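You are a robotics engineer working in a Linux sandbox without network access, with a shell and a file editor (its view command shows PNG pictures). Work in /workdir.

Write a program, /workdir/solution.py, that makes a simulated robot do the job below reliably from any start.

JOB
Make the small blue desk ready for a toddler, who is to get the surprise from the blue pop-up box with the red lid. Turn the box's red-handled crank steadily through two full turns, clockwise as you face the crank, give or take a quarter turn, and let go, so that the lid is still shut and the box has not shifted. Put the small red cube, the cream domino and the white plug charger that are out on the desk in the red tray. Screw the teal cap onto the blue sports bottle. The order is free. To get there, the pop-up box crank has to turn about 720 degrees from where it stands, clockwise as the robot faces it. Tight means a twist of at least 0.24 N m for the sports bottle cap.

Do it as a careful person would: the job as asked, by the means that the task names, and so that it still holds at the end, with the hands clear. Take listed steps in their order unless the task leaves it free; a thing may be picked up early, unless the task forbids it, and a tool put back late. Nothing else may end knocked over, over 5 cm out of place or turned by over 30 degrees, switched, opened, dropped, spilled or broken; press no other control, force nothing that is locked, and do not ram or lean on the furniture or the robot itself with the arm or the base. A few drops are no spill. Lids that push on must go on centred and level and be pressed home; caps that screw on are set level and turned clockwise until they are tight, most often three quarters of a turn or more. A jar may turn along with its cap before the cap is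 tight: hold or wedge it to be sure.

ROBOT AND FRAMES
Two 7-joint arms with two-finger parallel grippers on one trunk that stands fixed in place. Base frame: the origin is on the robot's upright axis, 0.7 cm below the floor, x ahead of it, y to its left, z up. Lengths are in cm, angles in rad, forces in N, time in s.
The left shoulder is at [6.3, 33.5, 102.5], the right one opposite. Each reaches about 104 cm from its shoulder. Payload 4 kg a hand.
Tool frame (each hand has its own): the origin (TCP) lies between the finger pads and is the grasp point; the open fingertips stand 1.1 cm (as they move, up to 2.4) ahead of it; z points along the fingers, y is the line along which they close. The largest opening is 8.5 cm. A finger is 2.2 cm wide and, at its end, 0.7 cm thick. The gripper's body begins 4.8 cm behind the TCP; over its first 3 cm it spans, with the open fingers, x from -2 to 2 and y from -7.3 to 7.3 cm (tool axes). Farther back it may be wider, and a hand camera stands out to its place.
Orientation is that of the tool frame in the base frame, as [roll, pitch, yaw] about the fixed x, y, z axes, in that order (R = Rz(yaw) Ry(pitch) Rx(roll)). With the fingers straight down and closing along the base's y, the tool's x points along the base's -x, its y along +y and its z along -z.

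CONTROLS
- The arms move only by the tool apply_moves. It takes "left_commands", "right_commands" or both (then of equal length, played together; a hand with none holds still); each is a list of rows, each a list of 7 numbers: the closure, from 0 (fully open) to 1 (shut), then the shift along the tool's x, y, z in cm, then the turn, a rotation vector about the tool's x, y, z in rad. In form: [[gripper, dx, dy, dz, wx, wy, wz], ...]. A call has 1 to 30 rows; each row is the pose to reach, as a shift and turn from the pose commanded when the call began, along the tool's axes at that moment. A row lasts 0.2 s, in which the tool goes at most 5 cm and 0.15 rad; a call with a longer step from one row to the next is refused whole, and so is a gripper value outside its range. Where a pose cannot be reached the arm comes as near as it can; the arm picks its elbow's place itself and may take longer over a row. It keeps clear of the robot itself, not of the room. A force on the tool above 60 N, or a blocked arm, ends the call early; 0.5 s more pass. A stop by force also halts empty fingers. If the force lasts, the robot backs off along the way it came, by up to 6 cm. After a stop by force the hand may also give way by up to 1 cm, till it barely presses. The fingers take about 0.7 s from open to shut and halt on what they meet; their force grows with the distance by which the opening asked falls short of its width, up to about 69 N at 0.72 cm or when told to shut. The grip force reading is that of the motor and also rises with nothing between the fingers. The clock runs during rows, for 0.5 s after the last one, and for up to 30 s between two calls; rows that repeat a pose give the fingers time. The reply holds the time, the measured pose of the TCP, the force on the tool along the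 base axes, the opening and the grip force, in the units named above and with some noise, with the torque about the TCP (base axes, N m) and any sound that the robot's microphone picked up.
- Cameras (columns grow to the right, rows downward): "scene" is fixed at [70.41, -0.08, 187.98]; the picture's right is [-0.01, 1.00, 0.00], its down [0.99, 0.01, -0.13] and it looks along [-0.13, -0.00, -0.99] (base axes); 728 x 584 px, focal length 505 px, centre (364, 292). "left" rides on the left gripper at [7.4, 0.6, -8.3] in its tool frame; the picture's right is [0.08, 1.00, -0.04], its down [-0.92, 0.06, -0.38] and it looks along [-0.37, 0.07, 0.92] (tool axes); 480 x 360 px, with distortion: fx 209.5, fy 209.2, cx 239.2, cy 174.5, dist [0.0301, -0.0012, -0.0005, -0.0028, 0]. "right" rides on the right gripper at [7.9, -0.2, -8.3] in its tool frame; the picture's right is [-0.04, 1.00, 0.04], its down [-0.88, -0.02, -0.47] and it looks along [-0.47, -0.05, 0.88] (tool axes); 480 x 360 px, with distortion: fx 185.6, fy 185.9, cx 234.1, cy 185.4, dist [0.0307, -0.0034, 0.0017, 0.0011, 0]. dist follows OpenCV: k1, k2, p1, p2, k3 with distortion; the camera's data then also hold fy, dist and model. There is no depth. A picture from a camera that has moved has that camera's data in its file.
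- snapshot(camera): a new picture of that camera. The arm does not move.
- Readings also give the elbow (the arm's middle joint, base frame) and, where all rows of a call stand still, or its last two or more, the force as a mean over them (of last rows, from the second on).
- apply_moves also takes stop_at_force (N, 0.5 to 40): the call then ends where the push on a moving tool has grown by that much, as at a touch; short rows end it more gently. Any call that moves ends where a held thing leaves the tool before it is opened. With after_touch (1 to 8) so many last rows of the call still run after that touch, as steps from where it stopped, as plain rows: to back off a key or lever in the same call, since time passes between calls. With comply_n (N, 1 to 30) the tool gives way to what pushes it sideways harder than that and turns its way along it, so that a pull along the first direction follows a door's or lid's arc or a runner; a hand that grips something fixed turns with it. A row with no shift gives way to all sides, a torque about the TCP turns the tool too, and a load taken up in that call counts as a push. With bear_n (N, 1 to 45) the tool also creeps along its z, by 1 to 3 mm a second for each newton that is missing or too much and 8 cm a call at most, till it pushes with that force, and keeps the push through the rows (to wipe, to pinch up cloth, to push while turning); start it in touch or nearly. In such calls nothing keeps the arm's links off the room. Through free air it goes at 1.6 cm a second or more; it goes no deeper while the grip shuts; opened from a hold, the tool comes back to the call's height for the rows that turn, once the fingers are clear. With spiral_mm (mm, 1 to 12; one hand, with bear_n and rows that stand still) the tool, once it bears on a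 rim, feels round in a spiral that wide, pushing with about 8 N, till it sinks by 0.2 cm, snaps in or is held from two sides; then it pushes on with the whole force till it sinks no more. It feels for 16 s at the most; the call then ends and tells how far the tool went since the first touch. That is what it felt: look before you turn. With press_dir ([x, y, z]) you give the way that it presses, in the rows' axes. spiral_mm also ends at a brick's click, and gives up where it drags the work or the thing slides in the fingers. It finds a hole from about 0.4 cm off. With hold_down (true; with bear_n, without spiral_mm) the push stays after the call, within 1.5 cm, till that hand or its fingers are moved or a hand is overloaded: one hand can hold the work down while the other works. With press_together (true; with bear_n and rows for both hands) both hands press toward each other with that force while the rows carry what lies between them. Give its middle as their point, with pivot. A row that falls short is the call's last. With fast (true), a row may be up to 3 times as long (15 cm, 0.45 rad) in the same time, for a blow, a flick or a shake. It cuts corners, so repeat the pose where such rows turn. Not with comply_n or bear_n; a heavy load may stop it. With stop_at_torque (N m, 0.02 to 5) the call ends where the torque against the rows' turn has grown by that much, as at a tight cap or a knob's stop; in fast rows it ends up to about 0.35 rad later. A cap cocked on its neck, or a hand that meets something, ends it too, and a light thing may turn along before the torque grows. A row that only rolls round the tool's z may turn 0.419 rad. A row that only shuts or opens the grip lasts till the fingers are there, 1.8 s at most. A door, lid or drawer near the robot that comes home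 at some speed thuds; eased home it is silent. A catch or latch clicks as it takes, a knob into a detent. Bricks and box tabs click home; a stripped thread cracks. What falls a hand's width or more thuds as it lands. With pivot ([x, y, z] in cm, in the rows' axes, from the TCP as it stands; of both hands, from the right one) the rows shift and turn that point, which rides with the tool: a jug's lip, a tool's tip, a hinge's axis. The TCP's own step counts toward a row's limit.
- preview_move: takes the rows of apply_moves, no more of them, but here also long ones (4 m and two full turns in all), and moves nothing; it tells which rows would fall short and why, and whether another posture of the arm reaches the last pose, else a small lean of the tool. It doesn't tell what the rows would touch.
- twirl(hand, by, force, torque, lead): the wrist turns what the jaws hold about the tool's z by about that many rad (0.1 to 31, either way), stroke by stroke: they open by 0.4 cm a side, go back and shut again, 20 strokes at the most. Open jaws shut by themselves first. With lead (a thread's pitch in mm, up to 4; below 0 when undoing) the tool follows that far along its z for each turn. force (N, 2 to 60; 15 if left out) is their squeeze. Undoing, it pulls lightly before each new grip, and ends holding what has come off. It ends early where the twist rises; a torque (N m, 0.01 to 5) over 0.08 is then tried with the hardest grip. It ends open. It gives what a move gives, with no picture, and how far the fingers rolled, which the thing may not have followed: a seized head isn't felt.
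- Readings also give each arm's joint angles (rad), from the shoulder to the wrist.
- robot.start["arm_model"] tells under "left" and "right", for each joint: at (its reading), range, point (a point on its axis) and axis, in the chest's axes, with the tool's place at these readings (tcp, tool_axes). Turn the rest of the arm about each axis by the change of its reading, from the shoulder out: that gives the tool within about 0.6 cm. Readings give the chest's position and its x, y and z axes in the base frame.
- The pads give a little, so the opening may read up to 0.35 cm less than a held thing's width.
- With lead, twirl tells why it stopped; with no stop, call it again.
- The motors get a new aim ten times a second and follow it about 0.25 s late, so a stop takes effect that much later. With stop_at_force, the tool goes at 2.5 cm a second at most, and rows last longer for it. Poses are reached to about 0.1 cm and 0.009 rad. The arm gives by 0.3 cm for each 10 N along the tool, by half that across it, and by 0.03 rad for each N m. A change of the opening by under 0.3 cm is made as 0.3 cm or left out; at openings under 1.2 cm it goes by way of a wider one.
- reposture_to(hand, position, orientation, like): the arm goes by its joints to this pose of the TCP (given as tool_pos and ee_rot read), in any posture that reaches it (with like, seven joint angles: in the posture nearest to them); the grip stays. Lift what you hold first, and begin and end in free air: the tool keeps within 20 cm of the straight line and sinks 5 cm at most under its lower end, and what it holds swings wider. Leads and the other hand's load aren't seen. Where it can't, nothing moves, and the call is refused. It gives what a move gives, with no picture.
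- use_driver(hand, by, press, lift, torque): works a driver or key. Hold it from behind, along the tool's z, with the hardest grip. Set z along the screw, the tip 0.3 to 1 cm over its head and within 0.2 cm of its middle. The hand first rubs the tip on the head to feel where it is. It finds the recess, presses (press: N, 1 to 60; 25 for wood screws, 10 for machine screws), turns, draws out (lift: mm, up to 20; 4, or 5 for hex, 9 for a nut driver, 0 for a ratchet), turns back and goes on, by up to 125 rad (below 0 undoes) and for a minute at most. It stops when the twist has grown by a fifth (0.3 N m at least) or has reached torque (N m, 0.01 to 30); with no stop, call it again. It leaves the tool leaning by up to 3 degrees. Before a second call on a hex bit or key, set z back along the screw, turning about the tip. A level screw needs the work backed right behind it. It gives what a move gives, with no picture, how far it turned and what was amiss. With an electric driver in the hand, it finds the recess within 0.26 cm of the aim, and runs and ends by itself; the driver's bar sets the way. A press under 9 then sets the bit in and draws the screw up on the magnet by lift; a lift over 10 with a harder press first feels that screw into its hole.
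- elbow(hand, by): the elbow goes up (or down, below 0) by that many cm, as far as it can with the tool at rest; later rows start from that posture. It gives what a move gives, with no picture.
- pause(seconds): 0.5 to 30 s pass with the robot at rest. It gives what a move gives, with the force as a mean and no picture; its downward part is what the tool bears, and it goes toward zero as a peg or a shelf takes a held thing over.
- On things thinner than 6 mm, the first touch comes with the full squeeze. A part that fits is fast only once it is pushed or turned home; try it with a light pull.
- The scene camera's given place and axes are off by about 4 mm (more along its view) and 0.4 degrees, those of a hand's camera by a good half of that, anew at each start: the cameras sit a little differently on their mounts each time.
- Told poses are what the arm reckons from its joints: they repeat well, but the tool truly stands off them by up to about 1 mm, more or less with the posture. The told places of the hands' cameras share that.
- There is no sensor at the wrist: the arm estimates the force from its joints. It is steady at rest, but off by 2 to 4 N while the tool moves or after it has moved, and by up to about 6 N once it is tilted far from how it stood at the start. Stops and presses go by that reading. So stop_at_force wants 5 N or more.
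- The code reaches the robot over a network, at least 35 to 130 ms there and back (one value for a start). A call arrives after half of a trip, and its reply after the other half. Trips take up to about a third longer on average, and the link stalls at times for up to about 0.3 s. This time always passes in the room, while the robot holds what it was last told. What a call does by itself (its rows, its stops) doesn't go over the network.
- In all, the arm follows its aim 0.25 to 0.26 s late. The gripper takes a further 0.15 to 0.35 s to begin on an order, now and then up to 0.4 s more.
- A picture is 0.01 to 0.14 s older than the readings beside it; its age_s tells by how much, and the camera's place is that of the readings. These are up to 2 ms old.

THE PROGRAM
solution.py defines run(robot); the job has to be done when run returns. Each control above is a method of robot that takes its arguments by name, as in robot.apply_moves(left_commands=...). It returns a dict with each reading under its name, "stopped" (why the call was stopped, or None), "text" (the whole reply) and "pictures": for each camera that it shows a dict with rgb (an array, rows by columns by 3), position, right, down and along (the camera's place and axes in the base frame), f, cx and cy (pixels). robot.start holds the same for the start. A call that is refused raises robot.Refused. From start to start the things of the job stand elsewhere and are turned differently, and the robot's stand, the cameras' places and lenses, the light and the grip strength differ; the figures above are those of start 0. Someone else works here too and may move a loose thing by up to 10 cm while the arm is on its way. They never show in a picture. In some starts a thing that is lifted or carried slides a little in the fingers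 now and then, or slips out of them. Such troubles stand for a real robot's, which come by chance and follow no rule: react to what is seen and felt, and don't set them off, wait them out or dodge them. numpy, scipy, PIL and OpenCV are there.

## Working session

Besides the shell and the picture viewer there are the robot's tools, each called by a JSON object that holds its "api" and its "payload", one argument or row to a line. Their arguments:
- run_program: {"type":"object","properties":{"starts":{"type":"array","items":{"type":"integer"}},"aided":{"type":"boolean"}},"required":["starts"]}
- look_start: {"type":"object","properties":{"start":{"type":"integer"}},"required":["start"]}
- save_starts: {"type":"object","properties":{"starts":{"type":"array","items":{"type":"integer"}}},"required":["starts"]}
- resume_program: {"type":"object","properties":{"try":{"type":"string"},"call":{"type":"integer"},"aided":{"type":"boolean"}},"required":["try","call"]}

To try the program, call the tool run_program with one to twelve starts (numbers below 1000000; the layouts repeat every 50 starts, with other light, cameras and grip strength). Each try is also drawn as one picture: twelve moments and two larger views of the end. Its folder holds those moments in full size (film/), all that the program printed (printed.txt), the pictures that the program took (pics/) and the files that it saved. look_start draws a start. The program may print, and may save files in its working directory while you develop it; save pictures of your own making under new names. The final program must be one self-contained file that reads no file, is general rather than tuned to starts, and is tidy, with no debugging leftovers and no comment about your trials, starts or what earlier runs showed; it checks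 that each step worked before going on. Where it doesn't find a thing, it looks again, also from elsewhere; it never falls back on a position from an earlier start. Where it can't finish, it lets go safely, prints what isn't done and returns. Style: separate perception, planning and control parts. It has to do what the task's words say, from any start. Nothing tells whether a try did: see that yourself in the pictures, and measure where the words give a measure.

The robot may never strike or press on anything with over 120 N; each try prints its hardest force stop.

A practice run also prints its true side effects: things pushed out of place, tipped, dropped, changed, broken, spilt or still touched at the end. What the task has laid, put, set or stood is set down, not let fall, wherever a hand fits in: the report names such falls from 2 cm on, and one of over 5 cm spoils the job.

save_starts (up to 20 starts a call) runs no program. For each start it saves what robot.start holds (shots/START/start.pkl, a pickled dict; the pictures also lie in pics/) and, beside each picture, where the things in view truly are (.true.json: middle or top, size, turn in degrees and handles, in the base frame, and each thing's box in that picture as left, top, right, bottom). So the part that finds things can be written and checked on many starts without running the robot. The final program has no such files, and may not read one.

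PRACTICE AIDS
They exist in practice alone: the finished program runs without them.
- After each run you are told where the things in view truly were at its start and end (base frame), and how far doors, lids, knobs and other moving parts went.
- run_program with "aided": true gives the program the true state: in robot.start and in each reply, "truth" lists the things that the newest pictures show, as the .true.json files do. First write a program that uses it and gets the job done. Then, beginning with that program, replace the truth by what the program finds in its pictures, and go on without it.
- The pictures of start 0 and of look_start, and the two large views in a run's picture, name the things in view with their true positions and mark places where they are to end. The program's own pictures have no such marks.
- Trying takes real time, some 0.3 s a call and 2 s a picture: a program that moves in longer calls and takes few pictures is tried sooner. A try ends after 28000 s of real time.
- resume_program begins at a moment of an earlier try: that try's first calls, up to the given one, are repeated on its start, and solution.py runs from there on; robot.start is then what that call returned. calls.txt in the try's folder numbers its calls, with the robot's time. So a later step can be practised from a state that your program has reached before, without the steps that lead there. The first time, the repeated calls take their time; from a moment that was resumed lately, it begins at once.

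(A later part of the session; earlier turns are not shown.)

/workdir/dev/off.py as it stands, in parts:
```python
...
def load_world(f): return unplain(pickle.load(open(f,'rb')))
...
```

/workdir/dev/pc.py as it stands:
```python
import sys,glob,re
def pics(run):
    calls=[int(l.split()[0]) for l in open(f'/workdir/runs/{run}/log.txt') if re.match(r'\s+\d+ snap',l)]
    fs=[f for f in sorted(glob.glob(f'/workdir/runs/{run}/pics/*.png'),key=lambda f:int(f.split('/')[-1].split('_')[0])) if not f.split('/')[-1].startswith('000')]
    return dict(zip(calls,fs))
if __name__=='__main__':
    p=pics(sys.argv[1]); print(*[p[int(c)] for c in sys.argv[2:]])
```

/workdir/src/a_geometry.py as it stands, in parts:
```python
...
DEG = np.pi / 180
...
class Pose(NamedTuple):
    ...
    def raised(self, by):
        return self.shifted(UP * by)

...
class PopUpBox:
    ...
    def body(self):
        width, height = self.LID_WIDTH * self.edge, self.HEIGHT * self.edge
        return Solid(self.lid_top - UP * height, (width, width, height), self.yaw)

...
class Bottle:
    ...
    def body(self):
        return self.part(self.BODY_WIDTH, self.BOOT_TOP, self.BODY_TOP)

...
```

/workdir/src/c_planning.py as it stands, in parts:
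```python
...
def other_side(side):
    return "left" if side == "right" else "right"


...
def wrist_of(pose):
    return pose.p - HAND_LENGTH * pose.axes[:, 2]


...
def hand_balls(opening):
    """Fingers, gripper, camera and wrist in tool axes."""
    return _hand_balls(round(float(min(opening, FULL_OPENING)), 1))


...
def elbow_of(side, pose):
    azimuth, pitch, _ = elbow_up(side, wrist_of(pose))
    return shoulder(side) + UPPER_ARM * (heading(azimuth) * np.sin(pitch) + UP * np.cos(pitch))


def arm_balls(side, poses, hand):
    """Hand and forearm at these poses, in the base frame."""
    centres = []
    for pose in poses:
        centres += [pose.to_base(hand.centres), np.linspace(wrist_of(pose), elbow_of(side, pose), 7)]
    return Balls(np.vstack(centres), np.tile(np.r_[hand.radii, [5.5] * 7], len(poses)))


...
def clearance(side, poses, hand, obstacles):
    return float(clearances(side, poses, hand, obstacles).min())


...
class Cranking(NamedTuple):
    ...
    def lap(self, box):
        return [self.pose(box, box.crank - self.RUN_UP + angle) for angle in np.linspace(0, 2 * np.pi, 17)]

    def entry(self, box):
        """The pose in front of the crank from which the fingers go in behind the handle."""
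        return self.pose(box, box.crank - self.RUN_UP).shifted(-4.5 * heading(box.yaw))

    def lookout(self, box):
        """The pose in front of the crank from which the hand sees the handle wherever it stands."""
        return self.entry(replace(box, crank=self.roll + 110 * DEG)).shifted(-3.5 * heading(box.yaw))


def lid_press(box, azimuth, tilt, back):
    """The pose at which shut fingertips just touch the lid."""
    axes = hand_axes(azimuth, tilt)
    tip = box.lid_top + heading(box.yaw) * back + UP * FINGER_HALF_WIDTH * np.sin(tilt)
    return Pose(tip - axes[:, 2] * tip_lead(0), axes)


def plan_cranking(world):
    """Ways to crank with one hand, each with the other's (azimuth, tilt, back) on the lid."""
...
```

{"api": "run_program", "payload": {
  "starts": [30,31,33,35,82,165,168,163]
}}

```text
start 30: the program ran to its end; ended at 629 s after 365 calls; force stops 0; side effects: none; picture: runs/034_start30/film.png
truly, at the start (base frame, cm): pop-up box crank middle [56.5, -0.4, 77.5], turned to 0.0 degrees (shut 0.0, open 360.0); cube block middle [76.1, 1.7, 69.6], turned -93.0 degrees; domino tray middle [62.8, 19.6, 69.3], turned -140.0 degrees; domino middle [75.8, 34.5, 68.5], turned 110.0 degrees; domino tray top [62.8, 19.6, 68.5], turned -140.0 degrees; plug charger middle [78.3, 25.3, 69.3], turned 13.0 degrees; sports bottle middle [92.8, -22.0, 79.8], turned 169.0 degrees; pop-up box lid middle [65.2, -1.1, 81.0], turned to 0.5 degrees (shut 0.0, open 115.0); sports bottle cap middle [60.4, -20.4, 70.6], turned -96.0 degrees
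truly, at the end (base frame, cm): pop-up box crank middle [56.6, -0.4, 77.5], turned to 719.8 degrees (shut 0.0, open 360.0); cube block middle [63.4, 20.1, 70.0], turned -79.0 degrees; domino tray middle [62.8, 19.6, 69.3], turned -140.0 degrees; domino middle [67.4, 23.5, 68.9], turned 127.0 degrees; domino tray top [62.8, 19.6, 68.5], turned -140.0 degrees; plug charger middle [59.4, 16.7, 69.7], turned -50.0 degrees; sports bottle middle [92.8, -21.7, 79.8], turned 169.0 degrees
truly, parts that move: pop-up box crank turns from 0 (shut) to 360 (open) degrees: 0 at the start, 0 to 719.8 on the way, 719.8 at the end; pop-up box lid turns from 0 (shut) to 115 (open) degrees: 0.5 at the start, 0 to 0.5 on the way, 0.2 at the end; small desk drawer slides from 0 (shut) to 289 (open) mm: 0 at the start, 0 to 0 on the way, 0 at the end; pop-up box frog slides from 0 (shut) to 96 (open) mm: 1.2 at the start, 1 to 1.2 on the way, 1.2 at the end
Setback in putting the domino in the tray: the domino isn't where it was.
The desk is ready.

start 31: the program ran to its end; ended at 516 s after 291 calls; force stops 0; side effects: none; picture: runs/034_start31/film.png
truly, at the start (base frame, cm): pop-up box crank middle [49.2, -4.6, 87.0], turned to 0.0 degrees (shut 0.0, open 360.0); cube block middle [75.5, -10.7, 78.2], turned -70.0 degrees; domino tray middle [53.9, 15.1, 78.0], turned -88.0 degrees; domino middle [67.0, 22.3, 77.1], turned 145.0 degrees; domino tray top [53.9, 15.1, 77.1], turned -88.0 degrees; plug charger middle [61.5, 37.0, 77.9], turned 115.0 degrees; sports bottle middle [69.1, -22.6, 89.9], turned -15.0 degrees; pop-up box lid middle [58.9, -4.7, 90.9], turned to 0.5 degrees (shut 0.0, open 115.0); pop-up box middle [58.8, -4.9,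 83.6], turned 179.0 degrees; sports bottle cap middle [55.1, -26.4, 79.4], turned -91.0 degrees
truly, at the end (base frame, cm): pop-up box crank middle [49.2, -4.8, 87.0], turned to 723.2 degrees (shut 0.0, open 360.0); cube block middle [54.0, 16.8, 78.7], turned -89.0 degrees; domino tray middle [53.9, 15.5, 78.0], turned -88.0 degrees; domino middle [53.7, 21.4, 77.5], turned -178.0 degrees; domino tray top [53.9, 15.5, 77.1], turned -88.0 degrees; plug charger middle [54.2, 11.4, 78.4], turned 167.0 degrees; sports bottle middle [68.7, -22.5, 89.9], turned -16.0 degrees; sports bottle cap middle [69.0, -22.5, 104.0], turned 0.0 degrees; pop-up box lid middle [58.9, -4.6, 90.9], turned to 0.0 degrees (shut 0.0, open 115.0)
truly, parts that move: pop-up box crank turns from 0 (shut) to 360 (open) degrees: 0 at the start, 0 to 723.2 on the way, 723.2 at the end; pop-up box lid turns from 0 (shut) to 115 (open) degrees: 0.5 at the start, 0 to 0.5 on the way, 0 at the end; small desk drawer slides from 0 (shut) to 321 (open) mm: 0 at the start, 0 to 0 on the way, 0 at the end; pop-up box frog slides from 0 (shut) to 107 (open) mm: 1.1 at the start, 1.1 to 1.1 on the way, 1.1 at the end
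Setback in putting the charger in the tray: the charger isn't where it was.
Setback in screwing the cap onto the bottle: there is no clear way for the left hand.
The desk is ready.

start 33: the program ran to its end; ended at 570 s after 325 calls; force stops 0; side effects: none; picture: runs/034_start33/film.png
truly, at the start (base frame, cm): pop-up box crank middle [53.0, -16.4, 75.2], turned to 0.0 degrees (shut 0.0, open 360.0); cube block middle [89.6, -11.5, 67.5], turned -21.0 degrees; domino tray middle [66.7, -3.4, 67.3], turned -8.0 degrees; domino middle [68.8, 16.1, 66.5], turned -31.0 degrees; domino tray top [66.7, -3.4, 66.5], turned -8.0 degrees; plug charger middle [57.7, 14.7, 67.2], turned -3.0 degrees; sports bottle middle [74.9, -24.7, 77.9], turned 115.0 degrees; pop-up box lid middle [61.4, -17.1, 78.7], turned to 0.5 degrees (shut 0.0, open 115.0); sports bottle cap middle [56.7, -35.8, 68.6], turned -96.0 degrees; pop-up box middle [61.4, -17.3, 72.3], turned 174.0 degrees
truly, at the end (base frame, cm): pop-up box crank middle [53.0, -16.7, 75.1], turned to 734.8 degrees (shut 0.0, open 360.0); cube block middle [67.0, -3.6, 67.9], turned -23.0 degrees; domino tray middle [66.8, -3.4, 67.3], turned -8.0 degrees; domino middle [62.9, -2.5, 66.9], turned 81.0 degrees; domino tray top [66.8, -3.4, 66.5], turned -8.0 degrees; plug charger middle [71.0, -4.1, 67.6], turned -84.0 degrees; sports bottle middle [75.0, -24.8, 77.9], turned 114.0 degrees
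truly, parts that move: pop-up box crank turns from 0 (shut) to 360 (open) degrees: 0 at the start, 0 to 734.8 on the way, 734.8 at the end; pop-up box lid turns from 0 (shut) to 115 (open) degrees: 0.5 at the start, 0 to 0.5 on the way, 0 at the end; small desk drawer slides from 0 (shut) to 281 (open) mm: 0 at the start, 0 to 0 on the way, 0 at the end; pop-up box frog slides from 0 (shut) to 94 (open) mm: 1 at the start, 1 to 1 on the way, 1 at the end
Setback in screwing the cap onto the bottle: the bottle slid in the fingers.
The desk is ready.

start 35: the program ran to its end; ended at 542 s after 308 calls; force stops 0; side effects: none; picture: runs/034_start35/film.png
truly, at the start (base frame, cm): pop-up box crank middle [47.8, -13.0, 78.7], turned to 0.0 degrees (shut 0.0, open 360.0); cube block middle [74.0, -0.8, 70.8], turned 36.0 degrees; domino tray middle [59.2, 14.4, 70.5], turned 167.0 degrees; domino middle [62.3, 25.9, 69.8], turned 172.0 degrees; domino tray top [59.2, 14.4, 69.8], turned 167.0 degrees; plug charger middle [57.4, 1.8, 70.5], turned -115.0 degrees; sports bottle middle [85.3, -23.4, 81.2], turned -4.0 degrees; pop-up box lid middle [56.5, -12.8, 82.2], turned to 0.5 degrees (shut 0.0, open 115.0); pop-up box middle [56.5, -13.0, 75.6], turned -180.0 degrees; sports bottle cap middle [53.7, -32.4, 71.9], turned -90.0 degrees
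truly, at the end (base frame, cm): pop-up box crank middle [47.8, -12.8, 78.7], turned to 717.0 degrees (shut 0.0, open 360.0); cube block middle [59.1, 14.4, 71.1], turned -13.0 degrees; domino tray middle [59.0, 14.4, 70.5], turned 167.0 degrees; domino middle [54.7, 14.9, 70.1], turned 77.0 degrees; domino tray top [59.0, 14.4, 69.8], turned 167.0 degrees; plug charger middle [63.4, 13.4, 70.9], turned 77.0 degrees; sports bottle middle [85.3, -23.5, 81.2], turned -3.0 degrees
truly, parts that move: pop-up box crank turns from 0 (shut) to 360 (open) degrees: 0 at the start, 0 to 717 on the way, 717 at the end; pop-up box lid turns from 0 (shut) to 115 (open) degrees: 0.5 at the start, 0 to 0.5 on the way, 0.1 at the end; small desk drawer slides from 0 (shut) to 289 (open) mm: 0 at the start, 0 to 0 on the way, 0 at the end; pop-up box frog slides from 0 (shut) to 96 (open) mm: 1.1 at the start, 1 to 1.1 on the way, 1.1 at the end
Setback in putting the charger in the tray: the charger isn't where it was.
The desk is ready.

start 82: the program ran to its end; ended at 527 s after 304 calls; force stops 0; side effects: none; picture: runs/034_start82/film.png
truly, at the start (base frame, cm): pop-up box crank middle [51.8, -13.0, 76.7], turned to 0.0 degrees (shut 0.0, open 360.0); cube block middle [54.5, -3.0, 68.9], turned 6.0 degrees; domino tray middle [60.1, 13.5, 68.7], turned 0.0 degrees; domino middle [66.4, 22.1, 67.9], turned -48.0 degrees; domino tray top [60.1, 13.5, 67.9], turned 0.0 degrees; plug charger middle [59.9, 26.1, 68.6], turned -18.0 degrees; sports bottle middle [88.6, -22.4, 79.3], turned -122.0 degrees; pop-up box lid middle [60.3, -12.1, 80.2], turned to 0.5 degrees (shut 0.0, open 115.0); pop-up box middle [60.3, -12.3, 73.7], turned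 -175.0 degrees; sports bottle cap middle [59.1, -31.7, 70.0], turned -85.0 degrees
truly, at the end (base frame, cm): pop-up box crank middle [51.8, -12.8, 76.7], turned to 719.2 degrees (shut 0.0, open 360.0); cube block middle [59.9, 13.5, 69.3], turned 89.0 degrees; domino tray middle [60.1, 13.5, 68.7], turned 0.0 degrees; domino middle [55.7, 13.9, 68.2], turned -91.0 degrees; domino tray top [60.1, 13.5, 67.9], turned 0.0 degrees; plug charger middle [64.5, 13.6, 69.0], turned -90.0 degrees; sports bottle middle [88.6, -22.3, 79.3], turned -122.0 degrees
truly, parts that move: pop-up box crank turns from 0 (shut) to 360 (open) degrees: 0 at the start, 0 to 719.2 on the way, 719.2 at the end; pop-up box lid turns from 0 (shut) to 115 (open) degrees: 0.5 at the start, 0 to 0.5 on the way, 0 at the end; small desk drawer slides from 0 (shut) to 285 (open) mm: 0 at the start, 0 to 0 on the way, 0 at the end; pop-up box frog slides from 0 (shut) to 95 (open) mm: 1 at the start, 1 to 1 on the way, 1 at the end
The desk is ready.

start 165: the program ran to its end; ended at 744 s after 437 calls; force stops 0; side effects: none; picture: runs/034_start165/film.png
truly, at the start (base frame, cm): pop-up box crank middle [52.6, -25.2, 84.9], turned to 0.0 degrees (shut 0.0, open 360.0); cube block middle [68.3, -35.1, 76.2], turned -167.0 degrees; domino tray middle [62.6, -0.4, 76.0], turned 130.0 degrees; domino middle [56.6, 15.9, 75.1], turned -72.0 degrees; domino tray top [62.6, -0.4, 75.1], turned 130.0 degrees; plug charger middle [66.6, 19.5, 75.9], turned -28.0 degrees; sports bottle middle [79.5, -32.3, 87.9], turned 57.0 degrees; pop-up box lid middle [62.1, -24.5, 88.7], turned to 0.5 degrees (shut 0.0, open 115.0); pop-up box middle [62.1, -24.7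, 81.5], turned -177.0 degrees
truly, at the end (base frame, cm): pop-up box crank middle [52.6, -25.1, 84.9], turned to 719.2 degrees (shut 0.0, open 360.0); cube block middle [61.9, 0.4, 76.7], turned 25.0 degrees; domino tray middle [62.6, -0.4, 76.0], turned 130.0 degrees; domino middle [59.0, 4.0, 75.5], turned 40.0 degrees; domino tray top [62.6, -0.4, 75.1], turned 130.0 degrees; plug charger middle [65.8, -4.3, 76.3], turned 26.0 degrees; sports bottle middle [79.6, -32.5, 87.9], turned 57.0 degrees; pop-up box lid middle [62.1, -24.5, 88.7], turned to 0.0 degrees (shut 0.0, open 115.0)
truly, parts that move: pop-up box crank turns from 0 (shut) to 360 (open) degrees: 0 at the start, 0 to 719.2 on the way, 719.2 at the end; pop-up box lid turns from 0 (shut) to 115 (open) degrees: 0.5 at the start, 0 to 0.5 on the way, 0 at the end; small desk drawer slides from 0 (shut) to 317 (open) mm: 0 at the start, 0 to 0 on the way, 0 at the end; pop-up box frog slides from 0 (shut) to 106 (open) mm: 1.1 at the start, 1.1 to 1.1 on the way, 1.1 at the end
Setback in putting the charger in the tray: the charger isn't where it was.
Setback in screwing the cap onto the bottle: there is no clear way for the right hand.
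Setback in screwing the cap onto the bottle: there is no clear way for the right hand.
The desk is ready.

start 168: the program ran to its end; ended at 632 s after 372 calls; force stops 0; side effects: none; picture: runs/034_start168/film.png
truly, at the start (base frame, cm): pop-up box crank middle [43.4, -32.3, 86.0], turned to 0.0 degrees (shut 0.0, open 360.0); cube block middle [70.7, -23.5, 77.3], turned -132.0 degrees; domino tray middle [48.4, -9.3, 77.1], turned 126.0 degrees; domino middle [66.2, -8.4, 76.2], turned 134.0 degrees; domino tray top [48.4, -9.3, 76.2], turned 126.0 degrees; plug charger middle [54.9, 9.3, 77.0], turned 45.0 degrees; sports bottle middle [71.2, -40.9, 88.8], turned 167.0 degrees; pop-up box lid middle [53.0, -33.2, 90.0], turned to 0.5 degrees (shut 0.0, open 115.0); pop-up box middle [53.0, -33.4, 82.7], turned 173.0 degrees; sports bottle cap middle [47.3, -54.4, 78.5], turned -97.0 degrees
truly, at the end (base frame, cm): pop-up box crank middle [43.5, -32.2, 86.0], turned to 718.4 degrees (shut 0.0, open 360.0); cube block middle [48.8, -9.9, 77.7], turned 126.0 degrees; domino tray middle [48.4, -9.3, 77.1], turned 126.0 degrees; domino middle [52.1, -13.9, 76.6], turned -145.0 degrees; domino tray top [48.4, -9.3, 76.2], turned 126.0 degrees; plug charger middle [46.2, -5.9, 77.4], turned 35.0 degrees; sports bottle middle [71.3, -41.0, 88.8], turned 170.0 degrees; pop-up box lid middle [53.0, -33.2, 89.9], turned to 0.0 degrees (shut 0.0, open 115.0); sports bottle cap middle [71.4, -40.7, 102.6], turned 84.0 degrees; pop-up box middle [53.0, -33.4, 82.7], turned 173.0 degrees
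truly, parts that move: pop-up box crank turns from 0 (shut) to 360 (open) degrees: 0 at the start, 0 to 718.4 on the way, 718.4 at the end; pop-up box lid turns from 0 (shut) to 115 (open) degrees: 0.5 at the start, 0 to 0.5 on the way, 0 at the end; small desk drawer slides from 0 (shut) to 320 (open) mm: 0 at the start, 0 to 0 on the way, 0 at the end; pop-up box frog slides from 0 (shut) to 107 (open) mm: 1.1 at the start, 1.1 to 1.1 on the way, 1.1 at the end
Setback in turning the crank twice (it has turned 1 degrees): there is no clear way for the left hand.
Setback in turning the crank twice (it has turned 1 degrees): there is no clear way for the left hand.
The desk is ready.

start 163: the program ran to its end; ended at 588 s after 350 calls; force stops 0; side effects: none; picture: runs/034_start163/film.png
truly, at the start (base frame, cm): pop-up box crank middle [52.2, -30.1, 87.9], turned to 0.0 degrees (shut 0.0, open 360.0); cube block middle [74.6, -40.6, 79.2], turned 84.0 degrees; domino tray middle [71.2, 3.0, 78.9], turned -93.0 degrees; domino middle [62.0, -18.4, 78.0], turned 87.0 degrees; domino tray top [71.2, 3.0, 78.0], turned -93.0 degrees; plug charger middle [57.8, 14.4, 78.8], turned 111.0 degrees; sports bottle middle [88.5, -40.3, 91.3], turned 3.0 degrees; pop-up box lid middle [61.9, -30.2, 91.9], turned to 0.5 degrees (shut 0.0, open 115.0)
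truly, at the end (base frame, cm): pop-up box crank middle [52.3, -30.2, 87.9], turned to 723.3 degrees (shut 0.0, open 360.0); cube block middle [71.1, 3.2, 79.6], turned 87.0 degrees; domino tray middle [71.2, 2.9, 78.9], turned -93.0 degrees; domino middle [71.4, 8.9, 78.4], turned 177.0 degrees; domino tray top [71.2, 2.9, 78.0], turned -93.0 degrees; plug charger middle [70.8, -1.9, 79.3], turned 177.0 degrees; sports bottle middle [88.5, -40.3, 91.3], turned -4.0 degrees; pop-up box lid middle [62.0, -30.2, 91.8], turned to 0.1 degrees (shut 0.0, open 115.0); pop-up box middle [62.0, -30.4, 84.5], turned 178.0 degrees
truly, parts that move: pop-up box crank turns from 0 (shut) to 360 (open) degrees: 0 at the start, 0 to 723.3 on the way, 723.3 at the end; pop-up box lid turns from 0 (shut) to 115 (open) degrees: 0.5 at the start, 0 to 0.5 on the way, 0.1 at the end; small desk drawer slides from 0 (shut) to 322 (open) mm: 0 at the start, 0 to 0 on the way, 0 at the end; pop-up box frog slides from 0 (shut) to 107 (open) mm: 1.2 at the start, 1.1 to 1.2 on the way, 1.2 at the end
Setback in turning the crank twice (it has turned 0 degrees): there is no clear way for the left hand.
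The desk is ready.
```

```bash
cd /workdir && cat /tmp/mc3.out; for s in 165 168 163; do echo == $s; grep -B7 -m1 -E "^!!.*no clear way" runs/034_start$s/log.txt | cut -c1-215; done; grep -E "_count|_measure" runs/034_start33/log.txt; grep -E "_turn" runs/034_start33/log.txt | grep -v snap | cut -c1-120
```

```text
108 box 62,-14 y5 e12.5 cube X0 own 9.8,-5.3 yaw 156 at [ 72. -19.] gaps box 1.3 tray 19.1 router 23.8 bottle 8.7 tray -0.4,24.3
130 box 56,-11 y-1 e12.3 cube dddddL own 10.8,15.6 yaw -74 at [67.  4.] gaps box 8.2 tray 16.2 router 4.3 bottle 30.7 tray 26.8,-2.6
283 box 59,-33 y3 e13.4 crank bottle 30.4,-5.9 tray -5.0,15.5
== 165
    161 preview right hand would fall short: row 5 (row 5: joint 7 at its end (1 is at the shoulder); short by 0.0 cm and 0.07 rad; another posture of the arm reaches the last pose)
    162 preview right hand would fall short: row 5 (row 5: joint 7 at its end (1 is at the shoulder); short by 0.0 cm and 0.07 rad; another posture of the arm reaches the last pose)
    163 preview right hand would fall short: row 5 (row 5: joint 7 at its end (1 is at the shoulder); short by 0.0 cm and 0.07 rad; another posture of the arm reaches the last pose)
    164 preview right hand would fall short: row 6 (row 6: joint 7 at its end (1 is at the shoulder); short by 0.0 cm and 0.07 rad; another posture of the arm reaches the last pose)
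    165 preview right hand would fall short: row 5 (row 5: joint 7 at its end (1 is at the shoulder); short by 0.0 cm and 0.07 rad; another posture of the arm reaches the last pose)
    166 preview right hand would fall short: row 7 (row 7: joint 7 at its end (1 is at the shoulder); short by 0.0 cm and 0.07 rad; another posture of the arm reaches the last pose)
    167 preview right hand would fall short: row 7 (row 7: joint 7 at its end (1 is at the shoulder); short by 0.0 cm and 0.07 rad; another posture of the arm reaches the last pose)
!! 167 _aim_cap there is no clear way for the right hand
== 168
    281 preview left hand would fall short: row 2, 3, 4, 5, 6, 7, 8, 9, 10, 11, 12, 13, 14, 15, 16, 17, 18, 19 (row 2: the arm would meet the robot's body; short by 23.7 cm and 0.0 rad; another posture of the arm re
    282 preview left hand would fall short: row 2, 3, 4, 5, 6, 7, 8, 9, 10, 11, 12, 13, 14, 15, 16, 17, 18, 19 (row 2: the arm would meet the robot's body; short by 23.6 cm and 0.0 rad; another posture of the arm re
    283 preview left hand would fall short: row 2, 3, 4, 5, 6, 7, 8, 9, 10, 11, 12, 13, 14, 15, 16, 17, 18, 19 (row 2: the arm would meet the robot's body; short by 23.5 cm and 0.0 rad; another posture of the arm re
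    284 preview left hand would fall short: row 2, 3, 4, 5, 6, 7, 8, 9, 10, 11, 12, 13, 14, 15, 16, 17, 18, 19 (row 2: the arm would meet the robot's body; short by 24.9 cm and 0.0 rad; another posture of the arm re
    285 preview left hand would fall short: row 2, 3, 4, 5, 6, 7, 8, 9, 10, 11, 12, 13, 14, 15, 16, 17, 18, 19 (row 2: the arm would meet the robot's body; short by 22.1 cm and 0.0 rad; another posture of the arm re
    286 preview left hand would fall short: row 1, 2, 3, 4, 5, 6, 7, 8, 9, 10, 11, 12, 13, 14, 15, 16, 17, 18, 19 (row 1: the arm would meet the robot's body; short by 3.9 cm and 0.0 rad; another posture of the arm 
    287 preview left hand would fall short: row 2, 3, 4, 5, 6, 7, 8, 9, 10, 11, 12, 13, 14, 15, 16, 17, 18, 19 (row 2: the arm would meet the robot's body; short by 22.5 cm and 0.0 rad; another posture of the arm re
!! 287 attempt there is no clear way for the left hand
== 163
    296 preview left hand would fall short: row 2, 3, 4, 5, 6, 7, 8, 9, 10, 11, 12, 13, 14, 15, 16, 17, 18, 19 (row 2: the arm would meet the robot's body; short by 25.6 cm and 0.0 rad; another posture of the arm re
    297 preview left hand would fall short: row 2, 3, 4, 5, 6, 7, 8, 9, 10, 11, 12, 13, 14, 15, 16, 17, 18, 19 (row 2: the arm would meet the robot's body; short by 25.6 cm and 0.0 rad; another posture of the arm re
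    298 preview left hand would fall short: row 2, 3, 4, 5, 6, 7, 8, 9, 10, 11, 12, 13, 14, 15, 16, 17, 18, 19 (row 2: the arm would meet the robot's body; short by 21.0 cm and 0.0 rad; another posture of the arm re
    299 preview left hand would fall short: row 2, 3, 4, 5, 6, 7, 8, 9, 10, 11, 12, 13, 14, 15, 16, 17, 18, 19 (row 2: the arm would meet the robot's body; short by 21.8 cm and 0.0 rad; another posture of the arm re
    300 preview left hand would fall short: row 2 (row 2: the arm would meet the robot's body; short by 17.7 cm and 0.0 rad; another posture of the arm reaches the last pose)
    301 preview left hand would fall short: row 2, 3, 4, 5, 6, 7, 8, 9, 10, 11, 12, 13, 14, 15, 16, 17, 18, 19 (row 2: the arm would meet the robot's body; short by 16.8 cm and 0.0 rad; another posture of the arm re
    302 preview left hand would fall short: row 2, 3, 4, 5, 6, 7, 8, 9, 10, 11, 12, 13, 14, 15, 16, 17, 18, 19 (row 2: the arm would meet the robot's body; short by 17.9 cm and 0.0 rad; another posture of the arm re
!! 302 attempt there is no clear way for the left hand
# 299 _measure_box 0.1s turned 0 61.3 -17.4 78.7
# 305 _count 0.0s 233 true None
# 307 _count 0.0s 501 true None
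# 312 _measure_box 0.1s turned 721 61.4 -17.3 78.9
    302 L move<settle<_turn t 520.4 [46.5, -11.39, 76.18] F [1.6, -1.0, 1.1] Tz -0.08 0.08 w 0.0 72.2  
    303 L feel<_turn t 522.8 [50.92, -11.89, 76.23] F [1.5, -0.5, 0.7] Tz -0.08 0.0 w 0.0 71.0  
    304 L move<_turn t 529.4 [50.7, -14.08, 69.24] F [-0.3, -1.8, -0.5] Tz -0.15 0.04 w 0.0 71.4  
    306 L move<_turn t 536.2 [50.11, -19.92, 70.2] F [-0.8, -2.0, 0.0] Tz -0.16 -0.1 w 0.0 71.2  
    308 L move<_turn t 541.7 [50.81, -13.75, 77.43] F [0.6, 0.8, 0.9] Tz -0.23 -0.11 w 0.0 71.2  
    310 L move<_turn t 544.2 [46.5, -11.45, 76.18] F [1.1, -1.2, -0.4] Tz -0.22 0.04 w 0.0 71.7  
    311 L move<_turn t 545.2 [42.55, -15.22, 77.71] F [0.4, -0.6, 1.2] Tz -0.21 0.05 w 0.0 71.9  
```

```bash
cd /workdir && tail -18 runs/034_start33/log.txt | cut -c1-200; python3 dev/pc.py 034_start33 312 323 324 325; grep -nE "^    1(3[0-9]|4[0-9]|5[0-9]) " runs/034_start165/log.txt | grep -v preview | cut -c1-200; python3 - <<'E'
import pickle,numpy as np
s=pickle.load(open('/workdir/shots/0/start.pkl','rb')); m=s['arm_model']['right']
print(type(m), m if not isinstance(m,dict) else {k:(v if k!='joints' else [(j['range'],j['point']) for j in v]) for k,v in m.items()})
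E
```

```text
    309 snap left view<_turn
    310 L move<_turn t 544.2 [46.5, -11.45, 76.18] F [1.1, -1.2, -0.4] Tz -0.22 0.04 w 0.0 71.7  
    311 L move<_turn t 545.2 [42.55, -15.22, 77.71] F [0.4, -0.6, 1.2] Tz -0.21 0.05 w 0.0 71.9  
    312 snap left view
# 312 _measure_box 0.1s turned 721 61.4 -17.3 78.9
    313 R pressing_down<__exit__ t 546.4 [60.75, -17.59, 81.96] F [-0.8, -0.5, 0.0] Tz -0.05 0.01 w 0.0 64.7  
    314 R move t 547.9 [60.76, -17.59, 87.01] F [0.0, -0.4, 0.7] Tz -0.25 0.0 w 0.0 64.9  
# 314 attempt 2.0s turning the crank twice (it has turned 721 degrees)
    316 L move<_try_travel<rest<stand_back t 551.2 [62.04, 11.44, 108.2] F [1.1, -1.2, 1.7] Tz -0.24 -0.08 w 0.0 71.5 J 0.2 0.3 0.0 2.2 0.5 -0.6 -1.3 E 142 
    317 L _try_reposture<reposture<rest<stand_back t 558.7 [38.02, 22.82, 117.05] F [0.4, -0.8, 0.3] Tz -0.24 -0.06 w 0.0 71.2 J -0.1 -0.5 0.0 2.2 -0.8 0.9 1.1 E 139 
    318 L open_to<rest<stand_back t 560.5 [38.03, 22.82, 117.04] F [0.4, -0.7, 0.4] Tz -0.24 -0.08 w 8.53 0.1  
    320 R move<_try_travel<rest<stand_back t 562.5 [55.03, -18.67, 108.25] F [-0.1, -0.6, 1.0] Tz -0.24 -0.1 w 0.0 64.7 J 0.3 0.3 -0.0 1.4 0.0 1.2 -0.0 E 142 
    321 R _try_reposture<reposture<rest<stand_back t 567.8 [38.05, -37.19, 116.99] F [-0.3, 0.4, -1.0] Tz -0.39 0.02 w 0.0 64.7 J -0.9 -0.4 0.0 2.1 -0.9 1.3 1.6 E 142 
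    322 R open_to<rest<stand_back t 569.6 [38.06, -37.19, 116.99] F [-0.3, 0.4, -1.0] Tz -0.39 0.02 w 8.53 0.0  
    323 snap scene view<look_round<stand_back
    324 snap left view<look_round<stand_back
    325 snap right view<look_round<stand_back
# 325 look_round 4.9s ['charger', 'domino', 'cube'] tray True bottle True cap True capped True missing 0
/workdir/runs/034_start33/pics/352_left.png /workdir/runs/034_start33/pics/363_scene.png /workdir/runs/034_start33/pics/364_left.png /workdir/runs/034_start33/pics/365_right.png
147:    130 L move<_try_travel<travel<reach_round_bottle t 237.7 [79.47, -14.72, 90.48] F [-1.4, 0.8, 1.2] Tz -0.33 0.15 w 8.51 0.0 J 0.3 1.3 -0.2 1.1 1.0 -0.9 -0.5 E 115 
148:    131 snap left view<reach_round_bottle<reach_round_bottle<_
149:    132 L move<reach_round_bottle<reach_round_bottle<_ t 239.2 [80.59, -17.17, 90.12] F [-1.6, 0.5, 0.8] Tz -0.32 0.13 w 8.51 0.2  
150:    133 snap left view<reach_round_bottle<reach_round_bottle<_
151:    134 L move<reach_round_bottle<reach_round_bottle<_ t 241.9 [83.8, -22.62, 90.15] F [-2.0, 0.5, 0.6] Tz -0.34 0.09 w 8.51 0.1  
153:    135 L grip<_holding_bottle<__enter__<enter_context t 244.6 [83.86, -22.68, 90.14] F [-2.1, 1.1, 0.3] Tz -0.34 0.32 w 7.3 71.5  
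154:    136 L pressing_down<__enter__<_holding_bottle<__en t 246.8 [83.99, -22.74, 90.14] F [-2.4, 1.1, 12.2] Tz -0.35 0.43 w 7.3 71.6  
155:    137 R _try_reposture<reposture<travel<_pick_cap t 253.9 [45.01, -50.11, 124.69] F [0.0, 0.4, -3.6] Tz 0.02 0.3 w 8.48 0.1 J -0.2 -0.1 0.0 1.5 0.3 1.2 -0.6 E 144 
156:    139 R move<_try_travel<travel<_pick_cap t 257.3 [56.82, -43.44, 83.38] F [0.8, 0.1, -1.7] Tz -0.03 0.24 w 8.48 0.2 J 0.3 0.6 0.3 2.1 1.5 0.2 -2.2 E 136 
157:    140 snap right view<_pick_cap<_holding_cap<__enter__
158:    141 R move<settle<_pick_cap t 258.3 [57.17, -43.15, 83.57] F [0.9, -0.5, -2.7] Tz 0.07 0.26 w 8.48 0.1  
159:    142 R feel<_pick_cap t 261.9 [59.68, -45.63, 77.01] F [0.2, 1.2, -1.5] Tz 0.02 0.13 w 8.48 0.0  
160:    143 R grip<_pick_cap<_holding_cap t 263.9 [59.71, -45.62, 77.04] F [0.6, 0.9, -0.7] Tz 0.04 0.15 w 6.91 72.0  
162:    144 R move<_holding_cap<__enter__<enter_context t 265.5 [59.65, -45.61, 81.01] F [0.9, 0.4, -3.0] Tz -0.07 0.09 w 6.91 71.8  
163:    146 R move<_try_travel<travel<_holding_cap t 268.8 [71.51, -22.14, 104.57] F [-1.7, 0.1, -1.8] Tz -0.12 0.17 w 6.91 71.4 J 0.6 0.6 0.8 1.4 2.3 -0.8 -2.4 E 137 
164:    147 R raise_elbow<_try_travel<travel<_holding_cap< t 270.4 [71.48, -22.19, 104.7] F [-0.6, 1.2, -1.8] Tz -0.12 0.18 w 6.91 71.9 J 0.4 0.5 0.4 1.4 2.6 -0.7 -2.6 E 139 
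173:    157 R move<_try_travel<travel<_aim_cap t 272.7 [62.03, -20.22, 116.61] F [-0.6, 0.3, -1.7] Tz 0.03 0.23 w 6.91 71.2 J 0.8 0.2 0.8 1.4 2.7 -1.0 -2.7 E 143 
174:    158 reposture_to REFUSED it found no way there; nothing moved
175:    159 reposture_to REFUSED it found no way there; nothing moved
<class 'dict'> {'at': [0.58835, 0.19635, -0.11205, 1.30498, 0.02164, 1.64026, 2.4459], 'range': [[-3.05433, 3.05433], [-2.19911, 2.19911], [-3.05433, 3.05433], [0.03491, 2.53073], [-3.05433, 3.05433], [-2.04204, 2.04204], [-3.05433, 3.05433]], 'point': [[6.0, -33.0, -12.84], [6.3, -33.45, 0.0], [10.07, -31.7, 20.63], [13.07, -28.93, 41.28], [28.61, -15.1, 42.77], [36.7, -8.31, 43.51], [36.7, -8.28, 26.77]], 'axis': [[0.0, 0.0, 1.0], [-0.555, 0.8318, 0.0], [-0.1623, -0.1083, -0.9808], [-0.6428, 0.7658, 0.0218], [-0.765, -0.6401, -0.0706], [-0.6417, 0.7669, 0.0003], [-0.0007, -0.0009, 1.0]], 'slides': [False, False, False, False, False, False, False], 'tcp': [36.71, -8.27, 12.56], 'tool_axes': [[-1.0, -0.0011, -0.0007], [-0.0011, 1.0, 0.0009], [0.0007, 0.0009, -1.0]]}
```

```bash
cd /workdir && cat > /tmp/c4.py <<'E'
exec(open('/workdir/dev/off.py').read())
for run in ('034_start168','034_start163','034_start165','034_start33'):
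    F=sorted(glob.glob(f'runs/{run}/world*.pkl')); world=load_world(F[-2]); box=world.box; print(run,box.body.foot)
    for c,press in plan_cranking(world)[:8]:
        way=[c.lookout(box),c.entry(box)]+c.lap(box); W=np.array([wrist_of(p) for p in way])
        print('  ',c.side,round(c.slant/DEG),round(c.roll/DEG),'wrist look',W[0],'entry',W[1],'lap',W[2:].mean(0),'elbow',elbow_of(c.side,way[0]),'press',np.array(press[:2])/DEG,'room %.1f'%clearance(other_side(c.side),[lid_press(box,*press).raised(5)],hand_balls(0),[arm_balls(c.side,way,hand_balls(0))]))
E
python3 /tmp/c4.py; grep -E "^    (2[6-9][0-9]|3[0-5][0-9]) [LR]|^!!" runs/034_start168/log.txt | cut -c1-190; grep -h "robot's body" runs/034_start16[38]/log.txt | sed 's/row [0-9, ]*(/(/' | cut -c1-125 | awk 'NR%4==1'
```

```text
034_start168 [ 53.29 -33.51  75.63]
   left 38 -63 wrist look [11.31 -9.79 97.29] entry [15.23 -6.58 95.53] lap [ 19.16 -11.5   92.35] elbow [ 10.22  -0.35 127.22] press [-0.01  0.  ] room 10.7
   left 38 -63 wrist look [11.31 -9.79 97.29] entry [15.23 -6.58 95.53] lap [ 19.16 -11.5   92.35] elbow [ 10.22  -0.35 127.22] press [-30.01   0.  ] room 10.7
   left 38 -50 wrist look [ 10.89 -13.27 100.94] entry [14.93 -9.03 99.32] lap [ 18.87 -13.86  95.92] elbow [  9.5    0.89 128.93] press [-0.01  0.  ] room 10.7
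   left 38 -50 wrist look [ 10.89 -13.27 100.94] entry [14.93 -9.03 99.32] lap [ 18.87 -13.86  95.92] elbow [  9.5    0.89 128.93] press [-30.01   0.  ] room 10.7
   left 30 -63 wrist look [  8.45 -12.81  95.55] entry [12.37 -9.6  93.79] lap [ 16.31 -14.39  90.68] elbow [  7.95  -2.03 125.03] press [-0.01  0.  ] room 10.7
   left 30 -63 wrist look [  8.45 -12.81  95.55] entry [12.37 -9.6  93.79] lap [ 16.31 -14.39  90.68] elbow [  7.95  -2.03 125.03] press [-30.01   0.  ] room 10.7
   left 38 -38 wrist look [ 10.37 -17.46 103.75] entry [ 14.53 -12.32 102.49] lap [ 18.5  -16.94  98.89] elbow [  8.9    0.98 129.12] press [-0.01  0.  ] room 10.6
   left 38 -38 wrist look [ 10.37 -17.46 103.75] entry [ 14.53 -12.32 102.49] lap [ 18.5  -16.94  98.89] elbow [  8.9    0.98 129.12] press [-30.01   0.  ] room 10.6
034_start163 [ 62.18 -30.64  77.67]
   left 38 -63 wrist look [ 18.33 -10.71  99.26] entry [21.95 -7.26 97.58] lap [ 26.3  -11.72  94.35] elbow [ 15.08   1.25 128.11] press [2.93 0.  ] room 10.7
   left 30 -63 wrist look [ 15.74 -13.97  97.51] entry [ 19.36 -10.52  95.83] lap [ 23.72 -14.86  92.67] elbow [ 13.13  -0.82 125.91] press [2.93 0.  ] room 10.6
   left 38 -50 wrist look [ 18.21 -14.21 102.91] entry [ 21.87  -9.72 101.37] lap [ 26.22 -14.1   97.92] elbow [ 14.14   2.1  129.43] press [2.93 0.  ] room 10.6
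   left 38 -63 wrist look [ 18.33 -10.71  99.26] entry [21.95 -7.26 97.58] lap [ 26.3  -11.72  94.35] elbow [ 15.08   1.25 128.11] press [-27.07   0.  ] room 10.7
   left 30 -63 wrist look [ 15.74 -13.97  97.51] entry [ 19.36 -10.52  95.83] lap [ 23.72 -14.86  92.67] elbow [ 13.13  -0.82 125.91] press [-27.07   0.  ] room 10.6
   left 38 -50 wrist look [ 18.21 -14.21 102.91] entry [ 21.87  -9.72 101.37] lap [ 26.22 -14.1   97.92] elbow [ 14.14   2.1  129.43] press [-27.07   0.  ] room 10.6
   left 30 -50 wrist look [ 15.64 -17.02 100.48] entry [ 19.29 -12.53  98.94] lap [ 23.65 -16.8   95.58] elbow [ 12.54  -0.27 126.86] press [2.93 0.  ] room 10.6
   left 30 -50 wrist look [ 15.64 -17.02 100.48] entry [ 19.29 -12.53  98.94] lap [ 23.65 -16.8   95.58] elbow [ 12.54  -0.27 126.86] press [-27.07   0.  ] room 10.6
034_start165 [ 62.07 -24.7   74.59]
   left 30 -63 wrist look [ 14.62 -11.91  94.19] entry [17.94 -8.15 92.43] lap [ 22.64 -12.13  89.43] elbow [ 12.83  -2.12 123.97] press [8.96 0.  ] room 10.4
   left 38 -50 wrist look [ 17.1  -11.93  99.59] entry [20.38 -7.15 97.96] lap [ 25.08 -11.17  94.68] elbow [ 14.04   0.96 128.06] press [8.96 0.  ] room 10.5
   left 30 -63 wrist look [ 14.62 -11.91  94.19] entry [17.94 -8.15 92.43] lap [ 22.64 -12.13  89.43] elbow [ 12.83  -2.12 123.97] press [38.96  0.  ] room 10.4
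   left 38 -50 wrist look [ 17.1  -11.93  99.59] entry [20.38 -7.15 97.96] lap [ 25.08 -11.17  94.68] elbow [ 14.04   0.96 128.06] press [38.96  0.  ] room 10.5
   left 38 -63 wrist look [16.93 -8.44 95.93] entry [20.26 -4.68 94.17] lap [24.96 -8.79 91.11] elbow [ 14.86  -0.25 126.17] press [8.96 0.  ] room 10.5
   left 30 -50 wrist look [ 14.77 -14.94  97.16] entry [ 18.04 -10.16  95.54] lap [ 22.74 -14.07  92.34] elbow [ 12.39  -1.33 125.36] press [8.96 0.  ] room 10.4
   left 38 -63 wrist look [16.93 -8.44 95.93] entry [20.26 -4.68 94.17] lap [24.96 -8.79 91.11] elbow [ 14.86  -0.25 126.17] press [38.96  0.  ] room 10.5
   left 30 -50 wrist look [ 14.77 -14.94  97.16] entry [ 18.04 -10.16  95.54] lap [ 22.74 -14.07  92.34] elbow [ 12.39  -1.33 125.36] press [38.96  0.  ] room 10.4
034_start33 [ 61.6  -17.39  65.78]
   left 30 -50 wrist look [17.19 -0.59 87.32] entry [21.1   3.27 85.79] lap [25.19 -1.01 82.87] elbow [ 18.14  -3.57 118.57] press [16.25 15.  ] room 9.5
   left 30 -50 wrist look [17.19 -0.59 87.32] entry [21.1   3.27 85.79] lap [25.19 -1.01 82.87] elbow [ 18.14  -3.57 118.57] press [46.25  0.  ] room 9.6
   left 30 -38 wrist look [16.83 -4.1  89.6 ] entry [20.82  0.57 88.41] lap [24.93 -3.54 85.31] elbow [ 16.5   -2.93 120.98] press [16.25 15.  ] room 8.5
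   left 30 -38 wrist look [16.83 -4.1  89.6 ] entry [20.82  0.57 88.41] lap [24.93 -3.54 85.31] elbow [ 16.5   -2.93 120.98] press [46.25  0.  ] room 9.6
   left 30 -63 wrist look [17.49  2.35 84.33] entry [21.31  5.27 82.66] lap [25.39  0.93 79.94] elbow [ 19.9   -4.36 114.91] press [16.25 15.  ] room 9.5
   left 30 -63 wrist look [17.49  2.35 84.33] entry [21.31  5.27 82.66] lap [25.39  0.93 79.94] elbow [ 19.9   -4.36 114.91] press [46.25  0.  ] room 9.6
   left 38 -50 wrist look [19.95  2.04 89.75] entry [23.86  5.89 88.21] lap [27.94  1.52 85.22] elbow [ 21.36  -1.22 120.95] press [16.25 15.  ] room 9.3
   left 38 -63 wrist look [20.3   5.43 86.08] entry [24.12  8.35 84.4 ] lap [28.18  3.9  81.63] elbow [ 24.04  -2.08 116.33] press [16.25 15.  ] room 9.6
    263 L open_to t 465.6 [38.05, 14.45, 116.99] F [-1.1, 1.3, -2.0] Tz -0.16 0.16 w 0.0 43.7  
    264 R open_to t 467.4 [38.04, -45.6, 117.04] F [-1.1, 1.5, 0.6] Tz -0.09 0.16 w 0.0 62.8  
    265 R _try_reposture<reposture<travel t 473.0 [35.0, -33.55, 117.71] F [-0.5, 1.2, -1.6] Tz 0.11 0.12 w 0.0 62.8 J -0.1 -0.1 -0.0 1.5 -0.0 1.7 0.0 E 144 
    267 R move<_try_travel<travel t 475.4 [53.32, -33.63, 97.36] F [-1.3, 0.2, -1.1] Tz 0.17 0.18 w 0.0 62.5 J -0.0 0.4 0.0 1.5 -0.0 1.2 0.0 E 140 
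    268 L _try_reposture<reposture<travel t 479.0 [54.99, 6.48, 125.72] F [-1.2, 1.0, -4.0] Tz 0.16 0.23 w 0.0 44.2 J 0.3 -0.1 0.1 1.9 -1.6 0.5 0.5 E 144 
    278 L move<_try_travel<travel t 480.4 [55.0, 6.48, 125.7] F [-1.3, 1.0, -4.0] Tz 0.15 0.23 w 0.0 44.2 J 0.3 -0.1 0.1 1.9 -1.6 0.5 0.5 E 144 
    279 L _try_reposture<reposture<travel t 481.2 [55.0, 6.48, 125.71] F [-1.2, 1.0, -3.9] Tz 0.16 0.23 w 0.0 44.3 J 0.3 -0.1 0.1 1.9 -1.6 0.5 0.5 E 144 
!! 287 attempt there is no clear way for the left hand
    289 L move<_try_travel<rest<stand_back t 482.7 [55.01, 6.49, 125.81] F [-1.5, 1.4, -3.9] Tz 0.15 0.21 w 0.0 44.0 J 0.3 -0.1 0.1 1.9 -1.6 0.5 0.5 E 144 
    290 L _try_reposture<reposture<rest<stand_back t 486.3 [38.02, 14.42, 117.04] F [-0.5, 0.2, -3.3] Tz -0.05 0.1 w 0.0 44.2 J 0.3 -0.4 0.0 2.1 -0.6 0.7 0.8 E 140 
    291 L open_to<rest<stand_back t 488.1 [38.05, 14.47, 117.02] F [-0.7, 0.1, -3.2] Tz -0.04 0.12 w 8.52 0.0  
    293 R move<_try_travel<rest<stand_back t 490.3 [34.94, -33.42, 117.81] F [0.5, 1.0, -1.1] Tz 0.04 0.06 w 0.0 62.3 J -0.0 -0.1 0.0 1.5 0.0 1.7 0.0 E 144 
    294 R _try_reposture<reposture<rest<stand_back t 495.9 [38.03, -45.57, 117.02] F [1.1, 1.5, -1.8] Tz 0.0 0.11 w 0.0 62.9 J -1.1 -0.2 0.0 2.0 -0.9 1.3 1.7 E 143 
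    295 R open_to<rest<stand_back t 497.5 [38.02, -45.58, 117.04] F [0.7, 2.7, -1.2] Tz -0.01 0.08 w 8.48 0.0  
    299 L open_to t 505.3 [38.05, 14.47, 117.03] F [-1.1, 0.3, -3.6] Tz -0.01 0.08 w 0.0 64.1  
    300 R open_to t 507.2 [38.02, -45.58, 117.04] F [0.8, 2.6, -1.2] Tz 0.0 0.08 w 0.0 57.8  
    301 R _try_reposture<reposture<travel t 513.4 [35.0, -43.53, 117.72] F [-0.9, -0.6, -0.4] Tz 0.06 0.01 w 0.0 57.8 J -0.6 0.0 -0.2 1.4 -0.0 1.7 -0.2 E 144 
    303 R move<_try_travel<travel t 516.6 [53.36, -33.7, 97.51] F [0.4, 0.5, -1.6] Tz 0.04 0.05 w 0.0 57.4 J -0.2 0.5 -0.3 1.5 0.1 1.2 -0.6 E 140 
    304 L _try_reposture<reposture<travel t 520.2 [54.99, 6.46, 125.69] F [-1.1, 1.2, -3.2] Tz 0.03 0.31 w 0.0 64.2 J 0.3 -0.1 0.0 1.9 -1.6 0.5 0.5 E 144 
    314 L move<_try_travel<travel t 521.7 [54.99, 6.45, 125.83] F [-0.8, 1.2, -3.2] Tz 0.03 0.22 w 0.0 64.0 J 0.3 -0.1 0.0 1.9 -1.6 0.5 0.5 E 144 
    315 L _try_reposture<reposture<travel t 522.5 [54.99, 6.46, 125.73] F [-0.3, 1.3, -3.2] Tz 0.03 0.17 w 0.0 63.6 J 0.3 -0.1 0.0 1.9 -1.6 0.5 0.5 E 144 
!! 323 attempt there is no clear way for the left hand
    325 L move<_try_travel<rest<stand_back t 523.9 [54.99, 6.46, 125.72] F [-0.4, 1.3, -3.2] Tz 0.03 0.17 w 0.0 64.2 J 0.3 -0.1 0.0 1.9 -1.6 0.5 0.5 E 144 
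    326 L _try_reposture<reposture<rest<stand_back t 527.5 [38.02, 14.39, 117.04] F [-1.7, -0.3, -2.5] Tz 0.06 0.33 w 0.0 64.1 J 0.2 -0.4 0.0 2.1 -0.6 0.7 0.8 E 140 
    327 L open_to<rest<stand_back t 529.1 [38.03, 14.39, 117.04] F [-1.7, -0.2, -2.5] Tz 0.05 0.33 w 8.52 0.1  
    329 R move<_try_travel<rest<stand_back t 532.3 [35.01, -43.3, 117.6] F [0.3, 1.2, -1.1] Tz -0.02 0.35 w 0.0 58.0 J -0.5 -0.0 -0.2 1.4 0.0 1.7 -0.2 E 144 
    330 R _try_reposture<reposture<rest<stand_back t 538.5 [38.1, -45.54, 116.96] F [-0.9, 1.7, -1.7] Tz -0.07 0.37 w 0.0 57.8 J -1.1 -0.2 0.0 2.0 -0.9 1.3 1.7 E 143 
    331 R open_to<rest<stand_back t 540.0 [38.1, -45.54, 116.95] F [-0.9, 1.7, -1.7] Tz -0.07 0.37 w 8.52 0.0  
    335 L open_to t 548.6 [38.04, 14.39, 117.04] F [-2.4, 0.1, -2.3] Tz -0.06 0.37 w 0.0 64.0  
    336 R open_to t 550.4 [38.1, -45.54, 116.95] F [-0.9, 1.8, -1.9] Tz -0.08 0.38 w 0.0 41.9  
    337 R _try_reposture<reposture<travel t 556.0 [35.08, -33.51, 117.67] F [-1.5, 0.5, -1.1] Tz 0.07 0.36 w 0.0 41.8 J -0.1 -0.0 -0.1 1.5 -0.0 1.7 0.0 E 144 
    339 R move<_try_travel<travel t 559.0 [53.22, -33.66, 97.54] F [-0.6, 2.2, -1.1] Tz 0.18 0.41 w 0.0 42.5 J 0.0 0.4 0.0 1.5 -0.0 1.2 0.0 E 140 
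    340 L _try_reposture<reposture<travel t 561.7 [55.05, 6.5, 125.72] F [-1.6, 1.5, -4.0] Tz 0.1 0.2 w 0.0 63.8 J 0.3 -0.1 -0.0 1.8 -1.0 0.4 0.1 E 144 
    342 L move<_try_travel<travel t 569.4 [33.45, -30.77, 88.56] F [-0.3, 0.7, -3.6] Tz 0.11 0.2 w 0.0 63.5 J 1.6 0.9 0.2 1.8 -1.0 -0.7 -0.7 E 128 
    345 R feel t 572.7 [52.84, -33.37, 92.48] F [-1.4, 0.6, 0.9] Tz 0.32 0.26 w 0.0 69.8  STOP in row 13 (right hand): F by as mu
    346 R pressing_down<__enter__ t 574.9 [52.83, -33.37, 92.46] F [-6.0, 0.3, 18.0] Tz 0.32 0.26 w 0.0 69.9  
    347 L move<settle<_turn t 576.1 [36.9, -26.51, 87.3] F [-1.8, 0.9, -4.4] Tz 0.31 0.18 w 0.0 64.2  
    348 L move<settle<_turn t 576.8 [37.05, -26.52, 87.21] F [-1.3, 0.4, -3.7] Tz 0.31 0.22 w 0.0 64.1  
    349 L feel<_turn t 579.2 [41.55, -27.04, 87.28] F [-2.8, 1.0, -4.4] Tz 0.33 0.38 w 0.0 63.4  
    350 L move<_turn t 586.5 [41.21, -29.22, 79.27] F [-1.7, 1.0, -4.8] Tz 0.32 0.33 w 0.0 63.7  
    352 L move<_turn t 594.0 [40.43, -35.83, 79.9] F [-0.5, 0.6, -2.6] Tz 0.31 0.19 w 0.0 63.6  
    354 L move<_turn t 599.4 [41.27, -29.03, 88.45] F [-1.8, 1.1, -3.8] Tz 0.31 0.22 w 0.0 64.0  
    356 L move<_turn t 601.9 [37.05, -26.33, 87.02] F [-1.1, 0.4, -2.8] Tz 0.31 0.34 w 0.0 63.5  
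    357 L move<_turn t 603.6 [32.98, -30.49, 88.68] F [-0.2, 1.1, -3.3] Tz 0.3 0.22 w 0.0 63.7  
    359 R pressing_down<__exit__ t 604.8 [52.79, -33.35, 93.44] F [-1.1, 1.7, -0.4] Tz 0.03 0.21 w 0.0 41.7  
    284 preview left hand would fall short: (row 1: the arm would meet the robot's body; short by 20.2 cm and 0.0 rad; anothe
    288 preview left hand would fall short: (row 2: the arm would meet the robot's body; short by 21.8 cm and 0.0 rad; anothe
    295 preview left hand would fall short: (row 1: the arm would meet the robot's body; short by 20.6 cm and 0.0 rad; anothe
    299 preview left hand would fall short: (row 2: the arm would meet the robot's body; short by 21.8 cm and 0.0 rad; anothe
    269 preview left hand would fall short: (row 1: the arm would meet the robot's body; short by 23.7 cm and 0.0 rad; anothe
    273 preview left hand would fall short: (row 2: the arm would meet the robot's body; short by 24.9 cm and 0.0 rad; anothe
    280 preview left hand would fall short: (row 1: the arm would meet the robot's body; short by 23.7 cm and 0.0 rad; anothe
    284 preview left hand would fall short: (row 2: the arm would meet the robot's body; short by 24.9 cm and 0.0 rad; anothe
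    305 preview left hand would fall short: (row 1: the arm would meet the robot's body; short by 23.5 cm and 0.0 rad; anothe
    309 preview left hand would fall short: (row 2: the arm would meet the robot's body; short by 24.7 cm and 0.0 rad; anothe
    316 preview left hand would fall short: (row 1: the arm would meet the robot's body; short by 23.5 cm and 0.0 rad; anothe
    320 preview left hand would fall short: (row 2: the arm would meet the robot's body; short by 24.7 cm and 0.0 rad; anothe
```

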